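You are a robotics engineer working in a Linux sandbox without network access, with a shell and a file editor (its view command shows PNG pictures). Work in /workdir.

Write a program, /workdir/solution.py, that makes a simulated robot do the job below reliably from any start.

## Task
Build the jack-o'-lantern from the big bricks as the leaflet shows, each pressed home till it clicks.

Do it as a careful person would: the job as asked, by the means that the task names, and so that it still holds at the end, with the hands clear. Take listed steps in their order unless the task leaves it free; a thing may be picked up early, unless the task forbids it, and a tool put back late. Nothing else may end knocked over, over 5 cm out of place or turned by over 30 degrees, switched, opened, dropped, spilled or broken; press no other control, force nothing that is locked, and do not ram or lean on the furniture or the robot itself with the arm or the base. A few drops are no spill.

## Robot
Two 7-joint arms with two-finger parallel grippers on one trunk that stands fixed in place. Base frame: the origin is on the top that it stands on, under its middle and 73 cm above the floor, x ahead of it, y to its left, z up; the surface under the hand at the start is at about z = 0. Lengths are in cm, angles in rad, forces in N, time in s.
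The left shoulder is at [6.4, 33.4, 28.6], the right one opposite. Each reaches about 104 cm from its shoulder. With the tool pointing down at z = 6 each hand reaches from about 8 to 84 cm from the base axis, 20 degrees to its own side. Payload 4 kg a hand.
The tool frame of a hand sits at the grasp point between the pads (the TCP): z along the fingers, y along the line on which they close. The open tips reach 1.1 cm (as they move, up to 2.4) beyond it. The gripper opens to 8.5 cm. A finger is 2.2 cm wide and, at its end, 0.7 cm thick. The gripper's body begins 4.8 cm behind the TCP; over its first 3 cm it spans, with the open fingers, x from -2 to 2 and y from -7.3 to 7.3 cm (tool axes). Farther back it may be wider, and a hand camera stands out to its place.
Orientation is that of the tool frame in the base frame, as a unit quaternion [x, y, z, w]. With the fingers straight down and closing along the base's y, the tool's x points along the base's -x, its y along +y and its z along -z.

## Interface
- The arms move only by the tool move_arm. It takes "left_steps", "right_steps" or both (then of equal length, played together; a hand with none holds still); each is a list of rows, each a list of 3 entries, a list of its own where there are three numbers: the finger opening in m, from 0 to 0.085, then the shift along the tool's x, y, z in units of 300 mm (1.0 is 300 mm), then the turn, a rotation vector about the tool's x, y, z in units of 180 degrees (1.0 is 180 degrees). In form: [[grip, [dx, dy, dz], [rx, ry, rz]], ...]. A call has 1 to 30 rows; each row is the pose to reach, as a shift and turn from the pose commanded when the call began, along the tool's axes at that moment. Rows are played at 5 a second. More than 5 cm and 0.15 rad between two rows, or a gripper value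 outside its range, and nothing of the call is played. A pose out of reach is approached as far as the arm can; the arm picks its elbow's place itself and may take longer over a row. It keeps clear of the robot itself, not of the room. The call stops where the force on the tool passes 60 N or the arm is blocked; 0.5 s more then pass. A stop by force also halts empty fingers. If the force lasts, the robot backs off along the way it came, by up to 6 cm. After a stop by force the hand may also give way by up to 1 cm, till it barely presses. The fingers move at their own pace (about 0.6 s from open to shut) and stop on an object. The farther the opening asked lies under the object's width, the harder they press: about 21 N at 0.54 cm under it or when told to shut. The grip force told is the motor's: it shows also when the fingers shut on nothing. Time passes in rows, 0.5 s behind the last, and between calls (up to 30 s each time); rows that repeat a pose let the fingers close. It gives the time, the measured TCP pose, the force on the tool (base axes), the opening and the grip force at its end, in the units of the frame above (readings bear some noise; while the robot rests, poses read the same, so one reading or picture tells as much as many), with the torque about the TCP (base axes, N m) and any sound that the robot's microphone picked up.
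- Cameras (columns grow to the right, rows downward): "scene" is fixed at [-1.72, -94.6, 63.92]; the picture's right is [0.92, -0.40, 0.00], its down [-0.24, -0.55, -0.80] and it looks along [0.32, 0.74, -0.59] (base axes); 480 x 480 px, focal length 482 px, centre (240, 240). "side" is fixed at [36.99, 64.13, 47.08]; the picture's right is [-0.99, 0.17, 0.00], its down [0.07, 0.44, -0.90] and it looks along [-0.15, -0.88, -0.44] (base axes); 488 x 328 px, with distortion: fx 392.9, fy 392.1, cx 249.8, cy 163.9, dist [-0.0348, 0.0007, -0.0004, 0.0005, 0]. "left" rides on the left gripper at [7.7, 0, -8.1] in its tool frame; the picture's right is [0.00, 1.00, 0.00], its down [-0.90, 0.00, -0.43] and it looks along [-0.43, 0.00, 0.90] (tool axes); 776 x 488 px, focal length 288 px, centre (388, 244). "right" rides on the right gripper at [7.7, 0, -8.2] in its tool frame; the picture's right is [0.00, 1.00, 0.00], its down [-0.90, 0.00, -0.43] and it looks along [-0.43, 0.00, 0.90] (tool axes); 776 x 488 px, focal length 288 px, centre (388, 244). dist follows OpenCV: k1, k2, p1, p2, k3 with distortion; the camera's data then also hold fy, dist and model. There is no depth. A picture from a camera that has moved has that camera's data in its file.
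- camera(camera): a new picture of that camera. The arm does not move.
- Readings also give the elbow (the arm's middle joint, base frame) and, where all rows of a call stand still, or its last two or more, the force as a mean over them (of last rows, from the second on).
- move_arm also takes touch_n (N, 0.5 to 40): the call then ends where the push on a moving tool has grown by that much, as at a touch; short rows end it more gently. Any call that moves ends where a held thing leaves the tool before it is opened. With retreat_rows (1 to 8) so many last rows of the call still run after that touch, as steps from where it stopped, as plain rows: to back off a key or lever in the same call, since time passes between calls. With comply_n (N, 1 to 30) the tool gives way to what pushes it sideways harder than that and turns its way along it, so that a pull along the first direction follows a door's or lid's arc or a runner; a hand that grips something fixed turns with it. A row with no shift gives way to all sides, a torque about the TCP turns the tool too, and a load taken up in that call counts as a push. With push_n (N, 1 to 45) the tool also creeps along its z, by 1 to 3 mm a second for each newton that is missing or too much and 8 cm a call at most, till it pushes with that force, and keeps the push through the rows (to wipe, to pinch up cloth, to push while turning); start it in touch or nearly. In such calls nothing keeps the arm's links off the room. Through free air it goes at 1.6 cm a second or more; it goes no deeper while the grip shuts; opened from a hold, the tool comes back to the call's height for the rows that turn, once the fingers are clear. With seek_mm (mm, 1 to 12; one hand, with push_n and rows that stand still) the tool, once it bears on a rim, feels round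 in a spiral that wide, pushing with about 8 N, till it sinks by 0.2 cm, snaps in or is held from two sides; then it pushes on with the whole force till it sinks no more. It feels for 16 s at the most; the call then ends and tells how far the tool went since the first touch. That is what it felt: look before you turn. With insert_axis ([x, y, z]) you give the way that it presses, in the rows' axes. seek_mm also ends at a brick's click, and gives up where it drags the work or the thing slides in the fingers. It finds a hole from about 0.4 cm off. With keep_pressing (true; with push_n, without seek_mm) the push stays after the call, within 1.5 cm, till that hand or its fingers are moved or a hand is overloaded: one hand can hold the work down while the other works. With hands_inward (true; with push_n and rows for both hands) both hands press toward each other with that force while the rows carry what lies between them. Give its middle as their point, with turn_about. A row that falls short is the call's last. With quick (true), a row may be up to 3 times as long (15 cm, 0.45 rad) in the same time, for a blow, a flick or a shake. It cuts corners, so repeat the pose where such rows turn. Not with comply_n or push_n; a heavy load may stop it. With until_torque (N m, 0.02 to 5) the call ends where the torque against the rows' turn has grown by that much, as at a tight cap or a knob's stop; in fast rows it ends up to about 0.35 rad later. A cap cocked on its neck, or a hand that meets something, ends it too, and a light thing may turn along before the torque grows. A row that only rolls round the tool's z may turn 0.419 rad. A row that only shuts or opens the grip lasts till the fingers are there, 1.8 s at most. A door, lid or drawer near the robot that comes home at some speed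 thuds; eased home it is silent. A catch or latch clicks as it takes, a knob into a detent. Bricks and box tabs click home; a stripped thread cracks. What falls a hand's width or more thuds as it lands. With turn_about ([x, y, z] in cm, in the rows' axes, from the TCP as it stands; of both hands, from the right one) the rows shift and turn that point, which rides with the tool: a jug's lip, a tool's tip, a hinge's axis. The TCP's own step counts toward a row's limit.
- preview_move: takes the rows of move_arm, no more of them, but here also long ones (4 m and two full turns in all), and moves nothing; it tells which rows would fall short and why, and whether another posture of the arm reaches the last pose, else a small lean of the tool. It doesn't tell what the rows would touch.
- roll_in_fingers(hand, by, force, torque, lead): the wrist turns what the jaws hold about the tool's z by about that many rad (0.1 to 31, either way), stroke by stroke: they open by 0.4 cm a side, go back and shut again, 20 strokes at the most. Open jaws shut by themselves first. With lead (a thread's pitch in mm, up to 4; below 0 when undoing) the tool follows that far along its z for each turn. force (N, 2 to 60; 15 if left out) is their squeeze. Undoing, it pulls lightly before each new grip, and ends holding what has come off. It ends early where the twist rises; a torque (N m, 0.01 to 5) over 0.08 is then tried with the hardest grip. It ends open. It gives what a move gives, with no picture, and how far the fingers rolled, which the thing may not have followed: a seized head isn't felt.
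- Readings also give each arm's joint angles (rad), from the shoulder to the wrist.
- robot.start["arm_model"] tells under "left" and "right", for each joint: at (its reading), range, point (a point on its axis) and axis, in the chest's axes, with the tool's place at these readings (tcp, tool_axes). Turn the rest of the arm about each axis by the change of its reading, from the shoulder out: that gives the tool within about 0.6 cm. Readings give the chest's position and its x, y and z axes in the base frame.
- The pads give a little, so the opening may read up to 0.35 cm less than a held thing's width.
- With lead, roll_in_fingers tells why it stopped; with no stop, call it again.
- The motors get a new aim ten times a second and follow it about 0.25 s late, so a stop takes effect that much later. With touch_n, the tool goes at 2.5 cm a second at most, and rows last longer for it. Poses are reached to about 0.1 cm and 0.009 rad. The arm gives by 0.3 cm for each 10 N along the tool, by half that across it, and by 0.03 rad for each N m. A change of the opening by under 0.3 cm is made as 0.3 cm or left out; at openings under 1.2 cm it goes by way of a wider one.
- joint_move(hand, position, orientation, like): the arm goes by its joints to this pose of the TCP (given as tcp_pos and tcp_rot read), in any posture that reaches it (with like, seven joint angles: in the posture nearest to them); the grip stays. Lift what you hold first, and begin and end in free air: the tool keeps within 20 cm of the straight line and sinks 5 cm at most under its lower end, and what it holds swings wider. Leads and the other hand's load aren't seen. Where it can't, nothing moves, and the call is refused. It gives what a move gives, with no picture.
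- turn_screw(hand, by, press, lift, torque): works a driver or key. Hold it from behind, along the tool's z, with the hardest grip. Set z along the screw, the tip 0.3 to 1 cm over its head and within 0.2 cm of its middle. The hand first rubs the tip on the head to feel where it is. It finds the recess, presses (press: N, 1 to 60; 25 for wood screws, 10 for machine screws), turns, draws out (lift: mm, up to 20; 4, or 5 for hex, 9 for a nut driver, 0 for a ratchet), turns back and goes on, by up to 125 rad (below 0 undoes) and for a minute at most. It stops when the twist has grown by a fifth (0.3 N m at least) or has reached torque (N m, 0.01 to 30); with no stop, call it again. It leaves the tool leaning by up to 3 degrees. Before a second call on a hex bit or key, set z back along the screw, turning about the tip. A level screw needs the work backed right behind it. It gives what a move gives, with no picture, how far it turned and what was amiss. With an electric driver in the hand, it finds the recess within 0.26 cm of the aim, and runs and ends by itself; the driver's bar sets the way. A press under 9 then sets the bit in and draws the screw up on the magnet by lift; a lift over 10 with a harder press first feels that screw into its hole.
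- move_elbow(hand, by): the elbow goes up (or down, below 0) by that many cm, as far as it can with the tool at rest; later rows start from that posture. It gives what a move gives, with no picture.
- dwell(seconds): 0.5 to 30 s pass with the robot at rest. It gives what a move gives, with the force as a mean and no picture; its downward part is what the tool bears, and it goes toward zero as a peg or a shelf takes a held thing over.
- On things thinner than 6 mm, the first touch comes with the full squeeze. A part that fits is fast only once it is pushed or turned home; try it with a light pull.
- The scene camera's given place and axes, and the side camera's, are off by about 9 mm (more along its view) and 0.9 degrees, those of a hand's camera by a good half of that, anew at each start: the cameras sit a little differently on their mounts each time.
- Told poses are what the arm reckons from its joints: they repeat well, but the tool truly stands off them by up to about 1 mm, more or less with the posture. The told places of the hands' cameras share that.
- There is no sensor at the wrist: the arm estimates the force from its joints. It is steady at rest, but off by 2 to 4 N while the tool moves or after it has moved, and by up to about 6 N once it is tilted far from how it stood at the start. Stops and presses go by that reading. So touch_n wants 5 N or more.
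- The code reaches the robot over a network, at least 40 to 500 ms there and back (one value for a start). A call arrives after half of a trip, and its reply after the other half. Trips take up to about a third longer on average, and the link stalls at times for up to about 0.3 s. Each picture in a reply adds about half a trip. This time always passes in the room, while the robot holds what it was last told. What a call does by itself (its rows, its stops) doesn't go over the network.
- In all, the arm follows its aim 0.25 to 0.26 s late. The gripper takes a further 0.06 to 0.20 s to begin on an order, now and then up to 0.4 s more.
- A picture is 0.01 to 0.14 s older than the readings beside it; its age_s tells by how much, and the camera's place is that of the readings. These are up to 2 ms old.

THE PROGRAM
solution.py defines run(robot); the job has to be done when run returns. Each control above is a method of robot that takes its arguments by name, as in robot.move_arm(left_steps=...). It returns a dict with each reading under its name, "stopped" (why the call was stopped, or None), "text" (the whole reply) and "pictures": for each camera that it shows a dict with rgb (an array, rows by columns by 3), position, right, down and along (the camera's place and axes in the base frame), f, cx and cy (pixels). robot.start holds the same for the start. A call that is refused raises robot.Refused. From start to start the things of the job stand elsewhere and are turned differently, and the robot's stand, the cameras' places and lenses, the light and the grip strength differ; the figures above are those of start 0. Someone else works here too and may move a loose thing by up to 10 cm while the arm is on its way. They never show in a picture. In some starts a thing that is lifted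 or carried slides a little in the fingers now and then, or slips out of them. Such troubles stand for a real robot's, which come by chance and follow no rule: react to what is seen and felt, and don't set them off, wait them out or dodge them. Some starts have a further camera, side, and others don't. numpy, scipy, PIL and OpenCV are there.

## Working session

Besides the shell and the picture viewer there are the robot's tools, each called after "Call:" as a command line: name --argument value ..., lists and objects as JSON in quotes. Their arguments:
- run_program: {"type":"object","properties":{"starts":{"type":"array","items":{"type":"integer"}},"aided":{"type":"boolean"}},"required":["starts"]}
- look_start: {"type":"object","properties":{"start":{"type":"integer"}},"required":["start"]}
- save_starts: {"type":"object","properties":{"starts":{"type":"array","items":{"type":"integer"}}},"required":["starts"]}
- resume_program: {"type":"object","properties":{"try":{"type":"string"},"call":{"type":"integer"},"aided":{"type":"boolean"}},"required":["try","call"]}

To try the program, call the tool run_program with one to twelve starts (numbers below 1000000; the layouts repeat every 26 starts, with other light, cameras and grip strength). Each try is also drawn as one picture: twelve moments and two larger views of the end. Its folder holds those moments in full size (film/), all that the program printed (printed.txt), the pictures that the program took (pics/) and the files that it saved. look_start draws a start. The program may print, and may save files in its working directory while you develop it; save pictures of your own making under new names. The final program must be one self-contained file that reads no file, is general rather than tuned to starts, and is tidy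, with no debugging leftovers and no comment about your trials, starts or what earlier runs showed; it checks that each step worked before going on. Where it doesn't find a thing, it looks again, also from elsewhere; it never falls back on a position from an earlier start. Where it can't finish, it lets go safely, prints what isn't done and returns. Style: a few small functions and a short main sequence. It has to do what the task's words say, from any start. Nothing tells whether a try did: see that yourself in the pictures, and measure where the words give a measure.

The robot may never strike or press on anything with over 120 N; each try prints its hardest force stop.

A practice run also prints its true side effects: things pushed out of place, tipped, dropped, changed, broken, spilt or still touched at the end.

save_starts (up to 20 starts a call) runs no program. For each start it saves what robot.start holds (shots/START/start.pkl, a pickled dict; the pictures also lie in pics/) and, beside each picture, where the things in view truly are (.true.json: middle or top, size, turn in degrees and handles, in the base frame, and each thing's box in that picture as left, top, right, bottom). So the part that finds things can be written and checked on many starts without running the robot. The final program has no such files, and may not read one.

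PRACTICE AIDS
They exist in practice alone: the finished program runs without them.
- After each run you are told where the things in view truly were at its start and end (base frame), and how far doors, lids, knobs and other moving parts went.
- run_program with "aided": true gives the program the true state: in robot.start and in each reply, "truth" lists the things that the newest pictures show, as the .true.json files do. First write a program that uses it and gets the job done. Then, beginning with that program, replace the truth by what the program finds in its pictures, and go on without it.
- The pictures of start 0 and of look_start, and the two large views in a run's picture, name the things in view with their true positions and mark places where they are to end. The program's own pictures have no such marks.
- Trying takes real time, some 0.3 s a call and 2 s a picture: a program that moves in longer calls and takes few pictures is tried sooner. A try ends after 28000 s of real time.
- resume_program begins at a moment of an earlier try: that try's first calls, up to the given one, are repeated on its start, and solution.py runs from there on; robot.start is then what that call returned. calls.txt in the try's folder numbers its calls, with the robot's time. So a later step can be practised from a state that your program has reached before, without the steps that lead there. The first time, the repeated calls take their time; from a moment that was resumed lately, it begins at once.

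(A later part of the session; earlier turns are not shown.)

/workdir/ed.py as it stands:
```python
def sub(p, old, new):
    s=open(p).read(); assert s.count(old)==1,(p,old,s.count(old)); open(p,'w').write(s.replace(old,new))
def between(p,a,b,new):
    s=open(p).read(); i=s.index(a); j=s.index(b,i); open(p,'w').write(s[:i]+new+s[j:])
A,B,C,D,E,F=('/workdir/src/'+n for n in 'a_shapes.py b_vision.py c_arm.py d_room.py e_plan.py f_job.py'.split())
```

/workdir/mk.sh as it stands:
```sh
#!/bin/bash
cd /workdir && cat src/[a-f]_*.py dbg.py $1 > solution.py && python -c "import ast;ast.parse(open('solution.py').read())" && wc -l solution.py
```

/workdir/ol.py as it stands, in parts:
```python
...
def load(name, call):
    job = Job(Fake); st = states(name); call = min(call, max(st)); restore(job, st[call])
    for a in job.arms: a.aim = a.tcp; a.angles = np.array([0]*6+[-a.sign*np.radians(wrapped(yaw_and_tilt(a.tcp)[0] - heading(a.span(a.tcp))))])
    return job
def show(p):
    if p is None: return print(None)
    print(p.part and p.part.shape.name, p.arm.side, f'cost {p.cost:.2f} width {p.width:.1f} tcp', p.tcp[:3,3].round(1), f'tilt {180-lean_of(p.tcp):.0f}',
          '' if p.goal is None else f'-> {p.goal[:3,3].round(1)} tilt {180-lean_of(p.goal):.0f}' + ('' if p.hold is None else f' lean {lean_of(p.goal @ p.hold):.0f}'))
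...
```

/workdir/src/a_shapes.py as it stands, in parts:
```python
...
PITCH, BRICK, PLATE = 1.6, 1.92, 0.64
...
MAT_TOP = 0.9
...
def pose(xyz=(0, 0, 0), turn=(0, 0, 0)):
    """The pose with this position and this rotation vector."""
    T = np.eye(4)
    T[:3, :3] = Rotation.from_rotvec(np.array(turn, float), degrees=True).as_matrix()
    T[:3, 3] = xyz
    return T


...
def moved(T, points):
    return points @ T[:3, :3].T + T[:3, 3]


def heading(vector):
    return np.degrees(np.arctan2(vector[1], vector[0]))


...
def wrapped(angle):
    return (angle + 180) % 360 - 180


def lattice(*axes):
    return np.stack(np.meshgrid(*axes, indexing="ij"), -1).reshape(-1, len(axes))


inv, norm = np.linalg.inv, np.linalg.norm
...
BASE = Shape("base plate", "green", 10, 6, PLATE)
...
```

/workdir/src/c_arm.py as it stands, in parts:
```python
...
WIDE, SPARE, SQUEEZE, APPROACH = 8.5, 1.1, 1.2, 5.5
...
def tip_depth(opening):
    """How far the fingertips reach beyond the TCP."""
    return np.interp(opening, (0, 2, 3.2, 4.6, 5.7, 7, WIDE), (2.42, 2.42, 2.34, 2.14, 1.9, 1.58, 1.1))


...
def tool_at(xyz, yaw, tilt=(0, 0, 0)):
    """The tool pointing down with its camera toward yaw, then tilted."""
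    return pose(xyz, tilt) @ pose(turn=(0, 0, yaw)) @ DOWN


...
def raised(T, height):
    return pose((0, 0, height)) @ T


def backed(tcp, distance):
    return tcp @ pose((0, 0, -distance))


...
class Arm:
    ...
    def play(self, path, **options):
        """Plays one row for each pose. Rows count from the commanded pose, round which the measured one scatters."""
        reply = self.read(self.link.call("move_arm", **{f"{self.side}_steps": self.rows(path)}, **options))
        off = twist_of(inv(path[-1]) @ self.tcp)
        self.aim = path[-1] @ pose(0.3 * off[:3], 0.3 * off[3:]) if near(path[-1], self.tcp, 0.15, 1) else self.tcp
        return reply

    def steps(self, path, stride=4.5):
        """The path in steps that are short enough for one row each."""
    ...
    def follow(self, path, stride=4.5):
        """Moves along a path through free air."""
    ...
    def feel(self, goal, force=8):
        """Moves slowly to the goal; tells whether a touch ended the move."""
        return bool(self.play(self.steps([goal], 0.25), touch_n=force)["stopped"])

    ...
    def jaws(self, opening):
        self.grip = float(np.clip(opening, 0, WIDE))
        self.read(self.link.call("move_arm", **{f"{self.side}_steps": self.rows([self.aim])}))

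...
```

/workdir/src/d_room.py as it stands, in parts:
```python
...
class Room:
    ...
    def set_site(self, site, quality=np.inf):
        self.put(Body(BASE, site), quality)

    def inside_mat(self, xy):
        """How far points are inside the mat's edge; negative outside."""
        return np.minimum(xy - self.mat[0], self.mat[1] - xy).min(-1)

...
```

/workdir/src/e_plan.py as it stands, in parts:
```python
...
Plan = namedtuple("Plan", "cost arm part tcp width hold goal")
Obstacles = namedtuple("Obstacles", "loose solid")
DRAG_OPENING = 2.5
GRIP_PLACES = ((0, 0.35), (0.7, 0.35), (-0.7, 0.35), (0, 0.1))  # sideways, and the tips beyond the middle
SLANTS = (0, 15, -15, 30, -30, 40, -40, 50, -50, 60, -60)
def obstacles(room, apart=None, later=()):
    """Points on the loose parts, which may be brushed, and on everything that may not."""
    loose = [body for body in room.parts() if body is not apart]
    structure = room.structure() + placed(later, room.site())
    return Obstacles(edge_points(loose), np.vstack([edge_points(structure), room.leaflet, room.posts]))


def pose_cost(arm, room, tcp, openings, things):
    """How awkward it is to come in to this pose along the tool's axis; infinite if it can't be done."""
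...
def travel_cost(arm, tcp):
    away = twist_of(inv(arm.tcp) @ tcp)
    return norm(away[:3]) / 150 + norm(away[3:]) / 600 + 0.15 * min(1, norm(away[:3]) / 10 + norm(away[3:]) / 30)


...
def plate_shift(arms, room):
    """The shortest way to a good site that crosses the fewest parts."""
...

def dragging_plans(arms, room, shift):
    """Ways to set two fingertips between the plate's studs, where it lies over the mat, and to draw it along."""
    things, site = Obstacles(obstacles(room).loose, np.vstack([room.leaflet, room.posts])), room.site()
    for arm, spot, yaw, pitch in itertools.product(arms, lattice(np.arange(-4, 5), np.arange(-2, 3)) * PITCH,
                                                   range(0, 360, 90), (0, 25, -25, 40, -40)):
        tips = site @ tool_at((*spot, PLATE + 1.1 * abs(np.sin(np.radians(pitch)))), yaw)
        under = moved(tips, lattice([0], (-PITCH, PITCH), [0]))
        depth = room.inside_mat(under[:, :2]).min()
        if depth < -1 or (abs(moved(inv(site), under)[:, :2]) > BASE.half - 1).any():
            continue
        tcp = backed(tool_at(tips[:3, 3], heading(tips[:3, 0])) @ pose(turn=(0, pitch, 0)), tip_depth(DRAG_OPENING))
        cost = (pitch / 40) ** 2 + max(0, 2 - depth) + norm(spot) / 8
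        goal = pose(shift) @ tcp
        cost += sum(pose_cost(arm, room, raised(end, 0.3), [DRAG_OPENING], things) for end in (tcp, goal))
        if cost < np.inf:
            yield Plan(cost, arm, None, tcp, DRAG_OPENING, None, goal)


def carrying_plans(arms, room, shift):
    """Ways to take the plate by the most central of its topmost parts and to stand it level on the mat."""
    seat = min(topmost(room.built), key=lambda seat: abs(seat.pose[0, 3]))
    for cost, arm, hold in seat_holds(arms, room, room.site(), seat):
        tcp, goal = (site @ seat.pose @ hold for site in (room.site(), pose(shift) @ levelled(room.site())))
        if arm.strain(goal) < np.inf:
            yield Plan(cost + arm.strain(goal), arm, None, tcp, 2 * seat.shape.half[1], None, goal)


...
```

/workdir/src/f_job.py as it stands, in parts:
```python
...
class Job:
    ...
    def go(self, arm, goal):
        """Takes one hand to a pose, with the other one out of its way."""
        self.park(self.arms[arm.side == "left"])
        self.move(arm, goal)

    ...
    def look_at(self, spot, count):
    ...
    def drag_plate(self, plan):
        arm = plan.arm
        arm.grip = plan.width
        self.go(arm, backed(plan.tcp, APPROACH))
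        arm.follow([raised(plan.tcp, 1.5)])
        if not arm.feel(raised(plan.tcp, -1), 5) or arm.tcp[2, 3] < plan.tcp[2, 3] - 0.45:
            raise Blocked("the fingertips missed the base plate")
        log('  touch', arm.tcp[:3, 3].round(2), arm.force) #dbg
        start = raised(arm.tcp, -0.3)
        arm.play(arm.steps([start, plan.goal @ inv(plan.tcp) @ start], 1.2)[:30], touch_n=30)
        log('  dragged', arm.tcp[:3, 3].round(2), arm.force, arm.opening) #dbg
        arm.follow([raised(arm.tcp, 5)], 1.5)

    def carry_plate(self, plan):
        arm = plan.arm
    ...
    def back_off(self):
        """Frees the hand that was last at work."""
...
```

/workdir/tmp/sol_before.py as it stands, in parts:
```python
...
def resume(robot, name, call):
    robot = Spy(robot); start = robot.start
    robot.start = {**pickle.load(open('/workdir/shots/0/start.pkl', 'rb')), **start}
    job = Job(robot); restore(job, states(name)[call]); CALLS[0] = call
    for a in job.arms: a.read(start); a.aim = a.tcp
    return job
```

```bash
cd /workdir && cat > tmp/e.py <<'EOF'
def drags(arms, room, shift, pitches, yaws, corner):
    things, site = Obstacles(obstacles(room).loose, np.vstack([room.leaflet, room.posts])), room.site()
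    for arm, spot, yaw, pitch in itertools.product(arms, lattice(np.arange(-2, 3), np.arange(-1, 2)) * PITCH, yaws, pitches):
        tips = site @ tool_at((*spot, PLATE), yaw)
        T = tool_at(tips[:3, 3], heading(tips[:3, 0]))
        if corner:
            T = T @ pose(turn=(0, pitch, 0))
            T = T @ pose((-1.1 * np.sign(-T[2, 0]), 0, 0))
        else:
            T = raised(T, 1.1 * abs(np.sin(np.radians(pitch)))) @ pose(turn=(0, pitch, 0))
        tcp = backed(T, tip_depth(DRAG_OPENING))
        goal = pose(shift) @ tcp
        cost = norm(spot) / 8 + sum(pose_cost(arm, room, raised(end, 0.3), [DRAG_OPENING], things) for end in (tcp, goal)) + travel_cost(arm, tcp)
        if cost < np.inf:
            yield Plan(cost, arm, None, tcp, DRAG_OPENING, None, goal)

def plate(robot, arm):
    r = robot.camera(camera='scene')
    t = r['truth']; t = t['things'] if isinstance(t, dict) else t
    return next((b for b in t if 'base' in b['name']), None)

def run(robot):
    job = resume(robot, '049_start1121', 68)
    room = job.room
    goals = itertools.cycle([(31, -41), (26, -39)])
    for k, (corner, yaws, pitches) in enumerate([(1, range(0,360,90), (25, -25))] + [(c, y, p) for _ in range(2) for p in ((25, -25), (40, -40)) for y in ((0, 180), (90, 270)) for c in (0, 1)]):
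        shift = np.append(np.subtract(next(goals), room.site()[:2, 3]), 0)
        plan = min(drags(job.arms, room, shift, pitches, yaws, corner), key=lambda p: p.cost, default=None)
        if plan is None:
            print(k, 'no plan'); next(goals); continue
        arm = plan.arm
        try:
            arm.grip = plan.width
            job.go(arm, backed(plan.tcp, APPROACH))
            arm.follow([raised(plan.tcp, 1.5)])
            arm.feel(raised(plan.tcp, -1), 5)
            touch = arm.tcp[2, 3] - plan.tcp[2, 3]
            start = raised(arm.tcp, -0.3)
            arm.play(arm.steps([start, plan.goal @ inv(plan.tcp) @ start], 1.2)[:30], touch_n=30)
            low, force = arm.tcp, arm.force
            arm.follow([raised(low, 3)], 1.5)
            b = plate(robot, arm)
            print(k, 'corner', corner, yaws, pitches, arm.side, f'touch {touch:.2f} end {low[2,3]-plan.tcp[2,3]:.2f} F {force:.1f}', (room.site()[:2,3] + shift[:2]).round(1), b and (b['centre'], b['yaw'], b['tilt']))
            if b and b['centre'][2] > 1.6:
                arm.follow([raised(low, 0.8)], 1.5)
                arm.jaws(5.7)
                arm.follow([raised(low, 4)], 1.5)
                b = plate(robot, arm)
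                print('    opened', b and (b['centre'], b['yaw'], b['tilt']))
            arm.follow([raised(low, 6)], 1.5)
            if b:
                yaw = b['yaw'] if abs(wrapped(b['yaw'] - heading(room.site()[:3, 0]))) < 90 else b['yaw'] + 180
                room.set_site(pose((*b['centre'][:2], MAT_TOP), (0, 0, yaw)), 0)
            else:
                room.set_site(pose(shift) @ room.site(), 0)
            job.look_at(room.site()[:3, 3], 2)
        except Blocked as e:
            print(k, 'blocked', e); job.back_off()
EOF
./mk.sh tmp/e.py
```

```text
1849 solution.py
```

Call:
resume_program --try "049_start1121" --call 68 --aided true

```text
start 1121: the program ran to its end; ended at 675 s after 199 calls; force stops 0; side effects: none; picture: runs/051_start1121/film.png
truly, at the start (base frame, cm): green base plate middle [18.5, -39.3, 1.4], turned -89.0 degrees; orange two-by-three brick middle [23.5, -21.0, 2.1], turned -162.0 degrees; orange two-by-three brick middle [35.1, -59.5, 2.1], turned -83.0 degrees; orange two-by-two brick middle [38.5, -65.4, 2.1], turned -105.0 degrees; black two-by-four brick middle [35.5, -12.5, 2.1], turned -134.0 degrees; orange two-by-two brick middle [41.5, -48.2, 2.1], turned -155.0 degrees; orange two-by-three brick middle [24.4, -12.4, 2.1], turned -92.0 degrees; yellow two-by-two brick middle [38.6, -25.6, 2.1], turned 143.0 degrees; orange two-by-three brick middle [41.4, -59.0, 2.1], turned -40.0 degrees; orange one-by-two brick middle [14.3, -14.3, 2.1], turned 115.0 degrees; black two-by-two brick middle [11.8, -4.9, 1.7], turned -179.0 degrees; orange two-by-two brick middle [27.2, -35.8, 2.1], turned 78.0 degrees; black two-by-two brick middle [11.9, 3.8, 1.8], turned -140.0 degrees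; orange one-by-two brick middle [14.4, 12.2, 2.1], turned 51.0 degrees; orange two-by-two sloped brick middle [42.6, 7.8, 2.1], turned 141.0 degrees; orange two-by-four brick middle [33.7, 15.6, 2.1], turned 44.0 degrees
truly, at the end (base frame, cm): green base plate middle [26.1, -39.2, 1.4], turned -96.0 degrees; orange two-by-three brick middle [23.5, -21.0, 2.1], turned -162.0 degrees; orange two-by-three brick middle [35.1, -59.5, 2.1], turned -83.0 degrees; orange two-by-two brick middle [38.5, -65.4, 2.1], turned -105.0 degrees; black two-by-four brick middle [35.5, -12.5, 2.1], turned -134.0 degrees; orange two-by-two brick middle [41.5, -48.2, 2.1], turned -155.0 degrees; orange two-by-three brick middle [24.4, -12.4, 2.1], turned -92.0 degrees; yellow two-by-two brick middle [38.6, -25.6, 2.1], turned 143.0 degrees; orange two-by-three brick middle [41.4, -59.0, 2.1], turned -40.0 degrees; orange one-by-two brick middle [14.3, -14.3, 2.1], turned 115.0 degrees; black two-by-two brick middle [11.8, -4.9, 1.7], turned -179.0 degrees; orange two-by-two brick middle [27.3, -57.5, 2.1], turned 90.0 degrees; black two-by-two brick middle [11.9, 3.8, 1.8], turned -140.0 degrees; orange one-by-two brick middle [14.4, 12.2, 2.1], turned 51.0 degrees; orange two-by-two sloped brick middle [42.6, 7.8, 2.1], turned 141.0 degrees; orange two-by-four brick middle [33.7, 15.6, 2.1], turned 44.0 degrees
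0 corner 1 range(0, 360, 90) (25, -25) right touch -0.03 end -0.06 F 6.9 [ 31. -41.] ([30.8, -41.3, 1.4], -87.0, 0)
1 corner 0 (0, 180) (25, -25) right touch 0.24 end 0.10 F 4.7 [ 26. -39.] ([26.0, -39.2, 3.6], -87.0, 16)
    opened ([25.9, -38.7, 1.4], -87.0, 0)
2 corner 1 (0, 180) (25, -25) right touch -0.02 end -0.06 F 9.0 [ 31. -41.] ([30.9, -41.0, 1.4], -87.0, 0)
3 corner 0 (90, 270) (25, -25) right touch 0.25 end 0.14 F 4.9 [ 26. -39.] ([25.9, -38.9, 1.4], -87.0, 0)
4 corner 1 (90, 270) (25, -25) right touch -0.04 end -0.02 F 8.2 [ 31. -41.] ([31.0, -41.0, 1.4], -82.0, 0)
5 corner 0 (0, 180) (40, -40) right touch 0.22 end 0.18 F 7.4 [ 26. -39.] ([26.3, -39.1, 4.4], -82.0, 0)
    opened ([25.0, -39.4, 1.4], -84.0, 0)
6 corner 1 (0, 180) (40, -40) right touch -0.02 end -0.03 F 8.9 [ 31. -41.] ([31.0, -41.0, 1.4], -86.0, 0)
7 no plan
8 no plan
9 corner 0 (0, 180) (25, -25) right touch 0.06 end 0.01 F 6.8 [ 26. -39.] ([26.1, -39.2, 3.5], -86.0, 15)
    opened ([26.1, -38.8, 1.4], -86.0, 0)
10 corner 1 (0, 180) (25, -25) right touch -0.02 end -0.03 F 8.9 [ 31. -41.] ([30.9, -41.1, 1.4], -86.0, 0)
11 corner 0 (90, 270) (25, -25) right touch 0.00 end -0.06 F 5.2 [ 26. -39.] ([25.6, -39.0, 1.4], -89.0, 0)
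12 corner 1 (90, 270) (25, -25) right touch -0.02 end -0.03 F 6.7 [ 31. -41.] ([30.9, -41.0, 1.4], -93.0, 0)
13 corner 0 (0, 180) (40, -40) right touch 0.22 end 0.15 F 5.9 [ 26. -39.] ([26.0, -39.1, 4.3], -93.0, 0)
    opened ([24.6, -39.2, 1.4], -95.0, 0)
14 corner 1 (0, 180) (40, -40) right touch -0.04 end -0.06 F 9.0 [ 31. -41.] ([30.9, -41.0, 1.4], -95.0, 0)
15 no plan
16 corner 1 (90, 270) (40, -40) right touch -0.03 end -0.04 F 9.4 [ 26. -39.] ([26.1, -39.2, 1.4], -96.0, 0)
```

```bash
cd /workdir && cat > tmp/p.py <<'EOF'
import sys; sys.path.insert(0,'/workdir')
from ed import *
sub(E, "DRAG_OPENING = 2.5\n", "DRAG_OPENING, AFTER_DRAG = 2.5, 5.7\n")
between(E, 'def dragging_plans', 'def carrying_plans', '''def dragging_plans(arms, room, shift):
    """Ways to set two fingertips between the plate's studs, where it lies over the mat, and to draw it along.

    A slanted finger goes in with its corner amid four studs, where it does not wedge.
    """
    things, site = Obstacles(obstacles(room).loose, np.vstack([room.leaflet, room.posts])), room.site()
    for arm, spot, yaw, pitch in itertools.product(arms, lattice(np.arange(-4, 5), np.arange(-2, 3)) * PITCH,
                                                   range(0, 360, 90), (0, 25, -25, 40, -40)):
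        tips = site @ tool_at((*spot, PLATE), yaw)
        under = moved(tips, lattice([0], (-PITCH, PITCH), [0]))
        depth = room.inside_mat(under[:, :2]).min()
        if depth < -1 or (abs(moved(inv(site), under)[:, :2]) > BASE.half - 1).any():
            continue
        slanted = tool_at(tips[:3, 3], heading(tips[:3, 0])) @ pose(turn=(0, pitch, 0))
        tcp = slanted @ pose((1.1 * np.sign(pitch), 0, -tip_depth(DRAG_OPENING)))
        goal = pose(shift) @ tcp
        cost = (pitch / 40) ** 2 + max(0, 2 - depth) + norm(spot) / 8
        cost += pose_cost(arm, room, raised(tcp, 0.3), [DRAG_OPENING], things)
        cost += pose_cost(arm, room, raised(goal, 0.8), [AFTER_DRAG], things)
        if cost < np.inf:
            yield Plan(cost, arm, None, tcp, DRAG_OPENING, None, goal)


''')
sub(F, """        arm.follow([raised(arm.tcp, 5)], 1.5)

    def carry_plate""", """        arm.follow([raised(arm.tcp, 0.8)])
        arm.jaws(AFTER_DRAG)  # This sheds a plate that clings to the fingertips.
        arm.follow([raised(arm.tcp, 4)], 1.5)

    def carry_plate""")
EOF
python tmp/p.py && ./mk.sh
cat > tmp/q.py <<'EOF'
import sys; sys.path.insert(0,'/workdir')
from ol import *
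for name, call in [('049_start1121',68),('049_start1106',54),('049_start1138',68),('049_start1143',65),('040_start1043',54),('040_start1055',66),('039_start1059',54),('031_start141',66),('030_start134',54)]:
    job = load(name, call); r = job.room
    t=time.time()
    shift = plate_shift(job.arms, r)
    plans = sorted(dragging_plans(job.arms, r, shift), key=lambda p:p.cost)
    print(name, shift, len(plans), round(time.time()-t,1), end=' '); show(plans[0] if plans else None)
EOF
python tmp/q.py
```

```text
1798 solution.py
049_start1121 [14. -6.  0.] 62 3.9 None left cost 1.23 width 2.5 tcp [ 20.1 -36.    4.2] tilt 25 -> [ 34.1 -42.    4.2] tilt 25
049_start1106 [8. 0. 0.] 148 2.9 None right cost 0.72 width 2.5 tcp [14.9 14.5  4.3] tilt 0 -> [22.9 14.5  4.3] tilt 0
049_start1138 [10.  0.  0.] 90 2.4 None left cost 1.29 width 2.5 tcp [ 19.9 -12.8   4. ] tilt 0 -> [ 29.9 -12.8   4. ] tilt 0
049_start1143 [8. 0. 0.] 178 4.0 None left cost 0.40 width 2.5 tcp [ 20.8 -24.1   4.3] tilt 0 -> [ 28.8 -24.1   4.3] tilt 0
040_start1043 [  6. -18.   0.] 76 3.0 None right cost 1.00 width 2.5 tcp [ 19.2 -39.2   4.1] tilt 40 -> [ 25.2 -57.2   4.1] tilt 40
040_start1055 [8. 0. 0.] 425 6.6 None right cost 0.04 width 2.5 tcp [21.5 -0.1  3.9] tilt 0 -> [29.5 -0.1  3.9] tilt 0
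039_start1059 [4. 0. 0.] 542 9.2 None right cost 0.00 width 2.5 tcp [21.4  4.3  3.9] tilt 0 -> [25.4  4.3  3.9] tilt 0
031_start141 [10.  0.  0.] 316 5.8 None right cost 0.20 width 2.5 tcp [20.6  3.1  3.9] tilt 0 -> [30.6  3.1  3.9] tilt 0
030_start134 [6. 0. 0.] 505 5.5 None right cost 0.00 width 2.5 tcp [22.7 10.9  3.9] tilt 0 -> [28.7 10.9  3.9] tilt 0
```

```bash
cd /workdir && rm -rf keep/src_052 && cp -r src keep/src_052 && ./mk.sh
```

```text
1798 solution.py
```

Call:
run_program --starts '[1303,1314,1320,1324,1325,1308,1316]'

```text
start 1303: the program ran to its end; ended at 1172 s after 571 calls; force stops 0; side effects: none; picture: runs/052_start1303/film.png
truly, at the start (base frame, cm): green base plate middle [18.5, -39.3, 1.4], turned -89.0 degrees; orange two-by-three brick middle [23.5, -21.0, 2.1], turned -162.0 degrees; orange two-by-three brick middle [35.1, -59.5, 2.1], turned -83.0 degrees; orange two-by-two brick middle [38.5, -65.4, 2.1], turned -105.0 degrees; black two-by-four brick middle [35.5, -12.5, 2.1], turned -134.0 degrees; orange two-by-two brick middle [41.5, -48.2, 2.1], turned -155.0 degrees; orange two-by-three brick middle [24.4, -12.4, 2.1], turned -92.0 degrees; yellow two-by-two brick middle [38.6, -25.6, 2.1], turned 143.0 degrees; orange two-by-three brick middle [41.4, -59.0, 2.1], turned -40.0 degrees; orange one-by-two brick middle [14.3, -14.3, 2.1], turned 115.0 degrees; black two-by-two brick middle [11.8, -4.9, 1.7], turned -179.0 degrees; orange two-by-two brick middle [27.2, -35.8, 2.1], turned 78.0 degrees; black two-by-two brick middle [11.9, 3.8, 1.8], turned -140.0 degrees; orange one-by-two brick middle [14.4, 12.2, 2.1], turned 51.0 degrees; orange two-by-two sloped brick middle [42.6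, 7.8, 2.1], turned 141.0 degrees; orange two-by-four brick middle [33.7, 15.6, 2.1], turned 44.0 degrees
truly, at the end (base frame, cm): green base plate middle [32.1, -42.6, 1.4], turned -100.0 degrees; orange two-by-three brick middle [31.4, -46.5, 6.6], turned 80.0 degrees; orange two-by-three brick middle [31.7, -44.9, 2.7], turned -100.0 degrees; orange two-by-two brick middle [31.3, -47.3, 4.6], turned -100.0 degrees; black two-by-four brick middle [32.1, -42.6, 4.6], turned 80.0 degrees; orange two-by-two brick middle [32.9, -37.8, 4.6], turned 170.0 degrees; orange two-by-three brick middle [32.8, -38.6, 6.6], turned -100.0 degrees; yellow two-by-two brick middle [32.1, -42.6, 6.6], turned 80.0 degrees; orange two-by-three brick middle [32.5, -40.2, 2.7], turned -100.0 degrees; orange one-by-two brick middle [31.2, -48.1, 8.5], turned -10.0 degrees; black two-by-two brick middle [32.7, -39.4, 8.5], turned 80.0 degrees; orange two-by-two brick middle [32.1, -42.6, 8.5], turned 80.0 degrees; black two-by-two brick middle [31.6, -45.7, 8.5], turned 80.0 degrees; orange one-by-two brick middle [33.1, -37.1, 8.5], turned 170.0 degrees; orange two-by-two sloped brick middle [32.9, -37.8, 10.4], turned 81.0 degrees; orange two-by-four brick middle [32.1, -42.6, 10.4], turned -100.0 degrees
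Looking again, as the black 2x4 is no longer where it was.
Done: all parts are pressed home on their seats.

start 1314: the program ran to its end; ended at 1606 s after 701 calls; force stops 0; side effects: none; picture: runs/052_start1314/film.png
truly, at the start (base frame, cm): green base plate middle [11.8, 16.0, 1.3], turned -88.0 degrees; orange two-by-three brick middle [11.7, -8.9, 1.8], turned 171.0 degrees; orange two-by-three brick middle [40.5, -13.4, 2.1], turned 48.0 degrees; orange two-by-two brick middle [14.1, -1.1, 2.1], turned -54.0 degrees; black two-by-four brick middle [32.2, 8.9, 2.1], turned -173.0 degrees; orange two-by-two brick middle [39.2, 14.9, 2.1], turned 48.0 degrees; orange two-by-three brick middle [17.1, 50.7, 2.1], turned 105.0 degrees; yellow two-by-two brick middle [41.1, 23.5, 2.1], turned -139.0 degrees; orange two-by-three brick middle [33.3, -12.7, 2.1], turned -34.0 degrees; orange one-by-two brick middle [15.5, 41.1, 2.1], turned -23.0 degrees; black two-by-two brick middle [19.1, 36.3, 2.1], turned 35.0 degrees; orange two-by-two brick middle [20.3, -9.6, 2.1], turned -24.0 degrees; black two-by-two brick middle [28.8, 67.3, 2.1], turned 23.0 degrees; orange one-by-two brick middle [19.0, 64.7, 2.1], turned -68.0 degrees; orange two-by-two sloped brick middle [16.7, 30.1, 2.1], turned 27.0 degrees; orange two-by-four brick middle [42.2, 45.7, 2.1], turned -103.0 degrees
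truly, at the end (base frame, cm): green base plate middle [21.3, 24.6, 1.4], turned -88.0 degrees; orange two-by-three brick middle [21.4, 20.6, 6.6], turned -88.0 degrees; orange two-by-three brick middle [21.2, 27.0, 2.7], turned 92.0 degrees; orange two-by-two brick middle [21.3, 24.6, 8.5], turned 2.0 degrees; black two-by-four brick middle [21.3, 24.6, 4.6], turned -88.0 degrees; orange two-by-two brick middle [21.1, 29.4, 4.6], turned 92.0 degrees; orange two-by-three brick middle [21.1, 28.6, 6.6], turned 92.0 degrees; yellow two-by-two brick middle [21.3, 24.6, 6.6], turned -178.0 degrees; orange two-by-three brick middle [21.4, 22.2, 2.7], turned -88.0 degrees; orange one-by-two brick middle [21.1, 30.2, 8.5], turned 2.0 degrees; black two-by-two brick middle [21.2, 27.8, 8.5], turned 92.0 degrees; orange two-by-two brick middle [21.4, 19.8, 4.6], turned 2.0 degrees; black two-by-two brick middle [21.4, 21.4, 8.5], turned 92.0 degrees; orange one-by-two brick middle [21.5, 19.0, 8.5], turned 2.0 degrees; orange two-by-two sloped brick middle [21.1, 29.4, 10.4], turned 92.0 degrees; orange two-by-four brick middle [21.3, 24.6, 10.4], turned -88.0 degrees
Looking again, as the right hand did not get through: stopped in row 7 (right hand): the held thing left the tool.
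Looking again, as the right hand did not get through: stopped in row 1 (right hand): the held thing left the tool.
Done: all parts are pressed home on their seats.

start 1320: the program ran to its end; ended at 1279 s after 588 calls; force stops 0; side effects: none; picture: runs/052_start1320/film.png
truly, at the start (base frame, cm): green base plate middle [15.7, -16.7, 1.2], turned -104.0 degrees; orange two-by-three brick middle [30.0, 2.3, 2.1], turned 80.0 degrees; orange two-by-three brick middle [38.2, -40.7, 2.1], turned 1.0 degrees; orange two-by-two brick middle [31.5, -41.7, 2.1], turned -22.0 degrees; black two-by-four brick middle [43.0, 16.0, 2.1], turned 80.0 degrees; orange two-by-two brick middle [46.3, -9.0, 2.1], turned 162.0 degrees; orange two-by-three brick middle [32.7, 12.4, 2.1], turned -151.0 degrees; yellow two-by-two brick middle [39.9, 7.3, 2.1], turned -59.0 degrees; orange two-by-three brick middle [29.5, -29.0, 2.1], turned -72.0 degrees; orange one-by-two brick middle [20.7, 12.5, 2.1], turned 122.0 degrees; black two-by-two brick middle [22.5, 5.9, 2.1], turned -61.0 degrees; orange two-by-two brick middle [32.2, -7.7, 2.1], turned -127.0 degrees; black two-by-two brick middle [20.8, 40.6, 2.1], turned 153.0 degrees; orange one-by-two brick middle [39.1, 25.1, 2.1], turned 157.0 degrees; orange two-by-two sloped brick middle [29.1, 35.0, 2.1], turned -87.0 degrees; orange two-by-four brick middle [46.3, 29.8, 2.1], turned -2.0 degrees
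truly, at the end (base frame, cm): green base plate middle [25.6, -16.7, 1.4], turned -105.0 degrees; orange two-by-three brick middle [26.2, -14.4, 2.7], turned -105.0 degrees; orange two-by-three brick middle [24.6, -20.6, 6.6], turned -105.0 degrees; orange two-by-two brick middle [25.6, -16.7, 8.5], turned -105.0 degrees; black two-by-four brick middle [25.6, -16.7, 4.6], turned 75.0 degrees; orange two-by-two brick middle [24.4, -21.4, 4.6], turned 165.0 degrees; orange two-by-three brick middle [26.7, -12.9, 6.6], turned -105.0 degrees; yellow two-by-two brick middle [25.6, -16.7, 6.6], turned -15.0 degrees; orange two-by-three brick middle [25.0, -19.0, 2.7], turned -105.0 degrees; orange one-by-two brick middle [24.2, -22.1, 8.5], turned -15.0 degrees; black two-by-two brick middle [26.5, -13.6, 8.5], turned -105.0 degrees; orange two-by-two brick middle [26.9, -12.1, 4.6], turned -105.0 degrees; black two-by-two brick middle [24.8, -19.8, 8.5], turned 75.0 degrees; orange one-by-two brick middle [27.1, -11.3, 8.5], turned 165.0 degrees; orange two-by-two sloped brick middle [24.4, -21.4, 10.4], turned -105.0 degrees; orange two-by-four brick middle [25.6, -16.7, 10.4], turned -105.0 degrees
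Looking again, as the right hand did not get through: stopped in row 15 (right hand): the held thing left the tool.
Done: all parts are pressed home on their seats.

start 1324: the program ran to its end; ended at 1135 s after 598 calls; force stops 1, the hardest at 60 N; side effects: none; picture: runs/052_start1324/film.png
truly, at the start (base frame, cm): green base plate middle [26.0, -25.7, 1.4], turned 163.0 degrees; orange two-by-three brick middle [28.6, -69.9, 2.1], turned 62.0 degrees; orange two-by-three brick middle [33.1, -51.9, 2.1], turned -125.0 degrees; orange two-by-two brick middle [11.7, -56.5, 1.8], turned 131.0 degrees; black two-by-four brick middle [39.1, -25.9, 2.1], turned -90.0 degrees; orange two-by-two brick middle [32.8, -37.3, 2.1], turned 20.0 degrees; orange two-by-three brick middle [27.4, -4.7, 2.1], turned 168.0 degrees; yellow two-by-two brick middle [41.4, -40.6, 2.1], turned 143.0 degrees; orange two-by-three brick middle [40.1, -60.1, 2.1], turned 94.0 degrees; orange one-by-two brick middle [15.9, -2.9, 2.1], turned -39.0 degrees; black two-by-two brick middle [13.7, -12.6, 2.1], turned -85.0 degrees; orange two-by-two brick middle [25.9, -61.9, 2.1], turned -64.0 degrees; black two-by-two brick middle [37.3, 3.0, 2.1], turned -37.0 degrees; orange one-by-two brick middle [15.7, 16.1, 2.1], turned 89.0 degrees; orange two-by-two sloped brick middle [21.8, 3.2, 2.1], turned 89.0 degrees; orange two-by-four brick middle [42.1, 10.1, 2.1], turned 44.0 degrees
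truly, at the end (base frame, cm): green base plate middle [26.3, -26.6, 1.4], turned 165.0 degrees; orange two-by-three brick middle [30.2, -27.7, 6.6], turned -15.0 degrees; orange two-by-three brick middle [28.6, -27.2, 2.7], turned -15.0 degrees; orange two-by-two brick middle [30.9, -27.9, 4.6], turned 75.0 degrees; black two-by-four brick middle [26.3, -26.6, 4.6], turned -15.0 degrees; orange two-by-two brick middle [21.7, -25.3, 4.6], turned 75.0 degrees; orange two-by-three brick middle [24.0, -26.0, 2.7], turned 165.0 degrees; yellow two-by-two brick middle [26.3, -26.6, 6.6], turned 165.0 degrees; orange two-by-three brick middle [22.4, -25.6, 6.6], turned 165.0 degrees; orange one-by-two brick middle [20.9, -25.1, 8.5], turned 75.0 degrees; black two-by-two brick middle [23.2, -25.8, 8.5], turned 75.0 degrees; orange two-by-two brick middle [26.3, -26.6, 8.5], turned -105.0 degrees; black two-by-two brick middle [29.4, -27.4, 8.5], turned 75.0 degrees; orange one-by-two brick middle [31.7, -28.1, 8.5], turned 75.0 degrees; orange two-by-two sloped brick middle [21.7, -25.4, 10.4], turned 165.0 degrees; orange two-by-four brick middle [26.3, -26.6, 10.4], turned 165.0 degrees
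Done: all parts are pressed home on their seats.

start 1325: the program ran to its end; ended at 1323 s after 602 calls; force stops 1, the hardest at 60 N; side effects: none; picture: runs/052_start1325/film.png
truly, at the start (base frame, cm): green base plate middle [17.7, -24.0, 1.4], turned -94.0 degrees; orange two-by-three brick middle [32.9, -47.5, 2.1], turned 127.0 degrees; orange two-by-three brick middle [43.9, -57.2, 2.1], turned 22.0 degrees; orange two-by-two brick middle [26.1, -60.5, 2.1], turned -62.0 degrees; black two-by-four brick middle [43.7, -27.5, 2.1], turned -168.0 degrees; orange two-by-two brick middle [39.4, -45.1, 2.1], turned 94.0 degrees; orange two-by-three brick middle [34.4, -21.8, 2.1], turned 32.0 degrees; yellow two-by-two brick middle [42.7, -40.1, 2.1], turned 78.0 degrees; orange two-by-three brick middle [23.4, -51.8, 2.1], turned 68.0 degrees; orange one-by-two brick middle [43.7, 18.8, 2.1], turned 77.0 degrees; black two-by-two brick middle [27.0, 12.0, 2.1], turned 116.0 degrees; orange two-by-two brick middle [47.0, -49.9, 2.1], turned 105.0 degrees; black two-by-two brick middle [36.3, -32.8, 2.1], turned -39.0 degrees; orange one-by-two brick middle [45.5, 11.6, 2.1], turned 164.0 degrees; orange two-by-two sloped brick middle [19.4, 3.9, 2.1], turned -68.0 degrees; orange two-by-four brick middle [37.6, 11.2, 2.1], turned 17.0 degrees
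truly, at the end (base frame, cm): green base plate middle [25.4, -24.5, 1.4], turned -93.0 degrees; orange two-by-three brick middle [25.3, -26.9, 2.7], turned 87.0 degrees; orange two-by-three brick middle [25.2, -28.5, 6.6], turned -93.0 degrees; orange two-by-two brick middle [25.4, -24.5, 8.5], turned 177.0 degrees; black two-by-four brick middle [25.4, -24.5, 4.6], turned -93.0 degrees; orange two-by-two brick middle [25.6, -19.7, 4.6], turned -3.0 degrees; orange two-by-three brick middle [25.5, -22.1, 2.7], turned -93.0 degrees; yellow two-by-two brick middle [25.4, -24.5, 6.6], turned -3.0 degrees; orange two-by-three brick middle [25.6, -20.5, 6.6], turned -93.0 degrees; orange one-by-two brick middle [25.1, -30.1, 8.5], turned -3.0 degrees; black two-by-two brick middle [25.2, -27.7, 8.5], turned 87.0 degrees; orange two-by-two brick middle [25.1, -29.3, 4.6], turned -3.0 degrees; black two-by-two brick middle [25.6, -21.3, 8.5], turned -3.0 degrees; orange one-by-two brick middle [25.7, -18.9, 8.5], turned 177.0 degrees; orange two-by-two sloped brick middle [25.2, -29.3, 10.4], turned -93.0 degrees; orange two-by-four brick middle [25.4, -24.5, 10.4], turned 87.0 degrees
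Done: all parts are pressed home on their seats.

start 1308: the program ran to its end; ended at 1176 s after 530 calls; force stops 0; side effects: none; picture: runs/052_start1308/film.png
truly, at the start (base frame, cm): green base plate middle [27.2, -14.3, 1.4], turned 2.0 degrees; orange two-by-three brick middle [39.7, -42.6, 2.1], turned 10.0 degrees; orange two-by-three brick middle [27.4, -27.6, 2.1], turned -69.0 degrees; orange two-by-two brick middle [36.0, -28.8, 2.1], turned 164.0 degrees; black two-by-four brick middle [39.6, 7.3, 2.1], turned 136.0 degrees; orange two-by-two brick middle [42.6, -6.8, 2.1], turned 58.0 degrees; orange two-by-three brick middle [29.6, 5.8, 2.1], turned 64.0 degrees; yellow two-by-two brick middle [38.4, -14.7, 2.1], turned -93.0 degrees; orange two-by-three brick middle [20.4, -28.2, 2.1], turned 66.0 degrees; orange one-by-two brick middle [24.4, 12.2, 2.1], turned 44.0 degrees; black two-by-two brick middle [38.0, 25.4, 2.1], turned -137.0 degrees; orange two-by-two brick middle [26.3, -34.8, 2.1], turned -47.0 degrees; black two-by-two brick middle [27.0, 35.9, 2.1], turned 22.0 degrees; orange one-by-two brick middle [16.6, 26.5, 0.8], turned -84.0 degrees; orange two-by-two sloped brick middle [36.9, 41.5, 2.1], turned -7.0 degrees; orange two-by-four brick middle [48.2, 33.4, 2.1], turned -64.0 degrees
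truly, at the end (base frame, cm): green base plate middle [27.1, -14.7, 1.4], turned 1.0 degrees; orange two-by-three brick middle [31.1, -14.6, 6.6], turned 1.0 degrees; orange two-by-three brick middle [24.7, -14.8, 2.7], turned 1.0 degrees; orange two-by-two brick middle [31.9, -14.6, 4.6], turned -179.0 degrees; black two-by-four brick middle [27.1, -14.7, 4.6], turned -179.0 degrees; orange two-by-two brick middle [22.3, -14.8, 4.6], turned -89.0 degrees; orange two-by-three brick middle [29.5, -14.6, 2.7], turned 1.0 degrees; yellow two-by-two brick middle [27.1, -14.7, 6.6], turned 91.0 degrees; orange two-by-three brick middle [23.1, -14.8, 6.6], turned -179.0 degrees; orange one-by-two brick middle [21.5, -14.9, 8.5], turned -89.0 degrees; black two-by-two brick middle [23.9, -14.8, 8.5], turned -179.0 degrees; orange two-by-two brick middle [27.1, -14.7, 8.5], turned -89.0 degrees; black two-by-two brick middle [30.3, -14.6, 8.5], turned 1.0 degrees; orange one-by-two brick middle [32.7, -14.6, 8.5], turned -89.0 degrees; orange two-by-two sloped brick middle [22.3, -14.8, 10.4], turned -179.0 degrees; orange two-by-four brick middle [27.1, -14.7, 10.4], turned -179.0 degrees
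Done: all parts are pressed home on their seats.

start 1316: the program ran to its end; ended at 1537 s after 634 calls; force stops 0; side effects: none; picture: runs/052_start1316/film.png
truly, at the start (base frame, cm): green base plate middle [22.7, -22.0, 1.4], turned 68.0 degrees; orange two-by-three brick middle [19.2, -44.9, 2.1], turned 63.0 degrees; orange two-by-three brick middle [49.3, -48.9, 2.1], turned 156.0 degrees; orange two-by-two brick middle [42.2, -57.0, 2.1], turned -54.0 degrees; black two-by-four brick middle [48.6, -9.0, 2.1], turned -102.0 degrees; orange two-by-two brick middle [43.6, -17.9, 2.1], turned -87.0 degrees; orange two-by-three brick middle [19.9, -2.1, 2.1], turned -71.0 degrees; yellow two-by-two brick middle [47.8, -41.9, 2.1], turned 17.0 degrees; orange two-by-three brick middle [32.8, -47.4, 2.1], turned 75.0 degrees; orange one-by-two brick middle [15.3, 6.1, 0.8], turned 81.0 degrees; black two-by-two brick middle [27.6, -8.5, 2.1], turned 175.0 degrees; orange two-by-two brick middle [33.7, -65.1, 2.1], turned 5.0 degrees; black two-by-two brick middle [36.8, -32.8, 2.1], turned -125.0 degrees; orange one-by-two brick middle [27.8, 10.8, 2.1], turned 120.0 degrees; orange two-by-two sloped brick middle [38.0, 10.6, 2.1], turned 72.0 degrees; orange two-by-four brick middle [35.5, -2.8, 2.1], turned -148.0 degrees
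truly, at the end (base frame, cm): green base plate middle [23.0, -21.9, 1.4], turned 66.0 degrees; orange two-by-three brick middle [22.0, -24.1, 2.7], turned 66.0 degrees; orange two-by-three brick middle [21.4, -25.6, 6.6], turned 66.0 degrees; orange two-by-two brick middle [21.1, -26.3, 4.6], turned 156.0 degrees; black two-by-four brick middle [23.0, -21.9, 4.6], turned -114.0 degrees; orange two-by-two brick middle [24.9, -17.6, 4.6], turned -114.0 degrees; orange two-by-three brick middle [24.0, -19.7, 2.7], turned -114.0 degrees; yellow two-by-two brick middle [23.0, -21.9, 6.6], turned -114.0 degrees; orange two-by-three brick middle [24.6, -18.3, 6.6], turned 66.0 degrees; orange one-by-two brick middle [20.7, -27.1, 8.5], turned 156.0 degrees; black two-by-two brick middle [24.3, -19.0, 8.5], turned 156.0 degrees; orange two-by-two brick middle [23.0, -21.9, 8.5], turned -114.0 degrees; black two-by-two brick middle [21.7, -24.9, 8.5], turned 156.0 degrees; orange one-by-two brick middle [25.3, -16.8, 8.5], turned 156.0 degrees; orange two-by-two sloped brick middle [24.9, -17.6, 10.4], turned 66.0 degrees; orange two-by-four brick middle [23.0, -21.9, 10.4], turned -114.0 degrees
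Looking again, as the jaws did not close on the part.
Done: all parts are pressed home on their seats.
```

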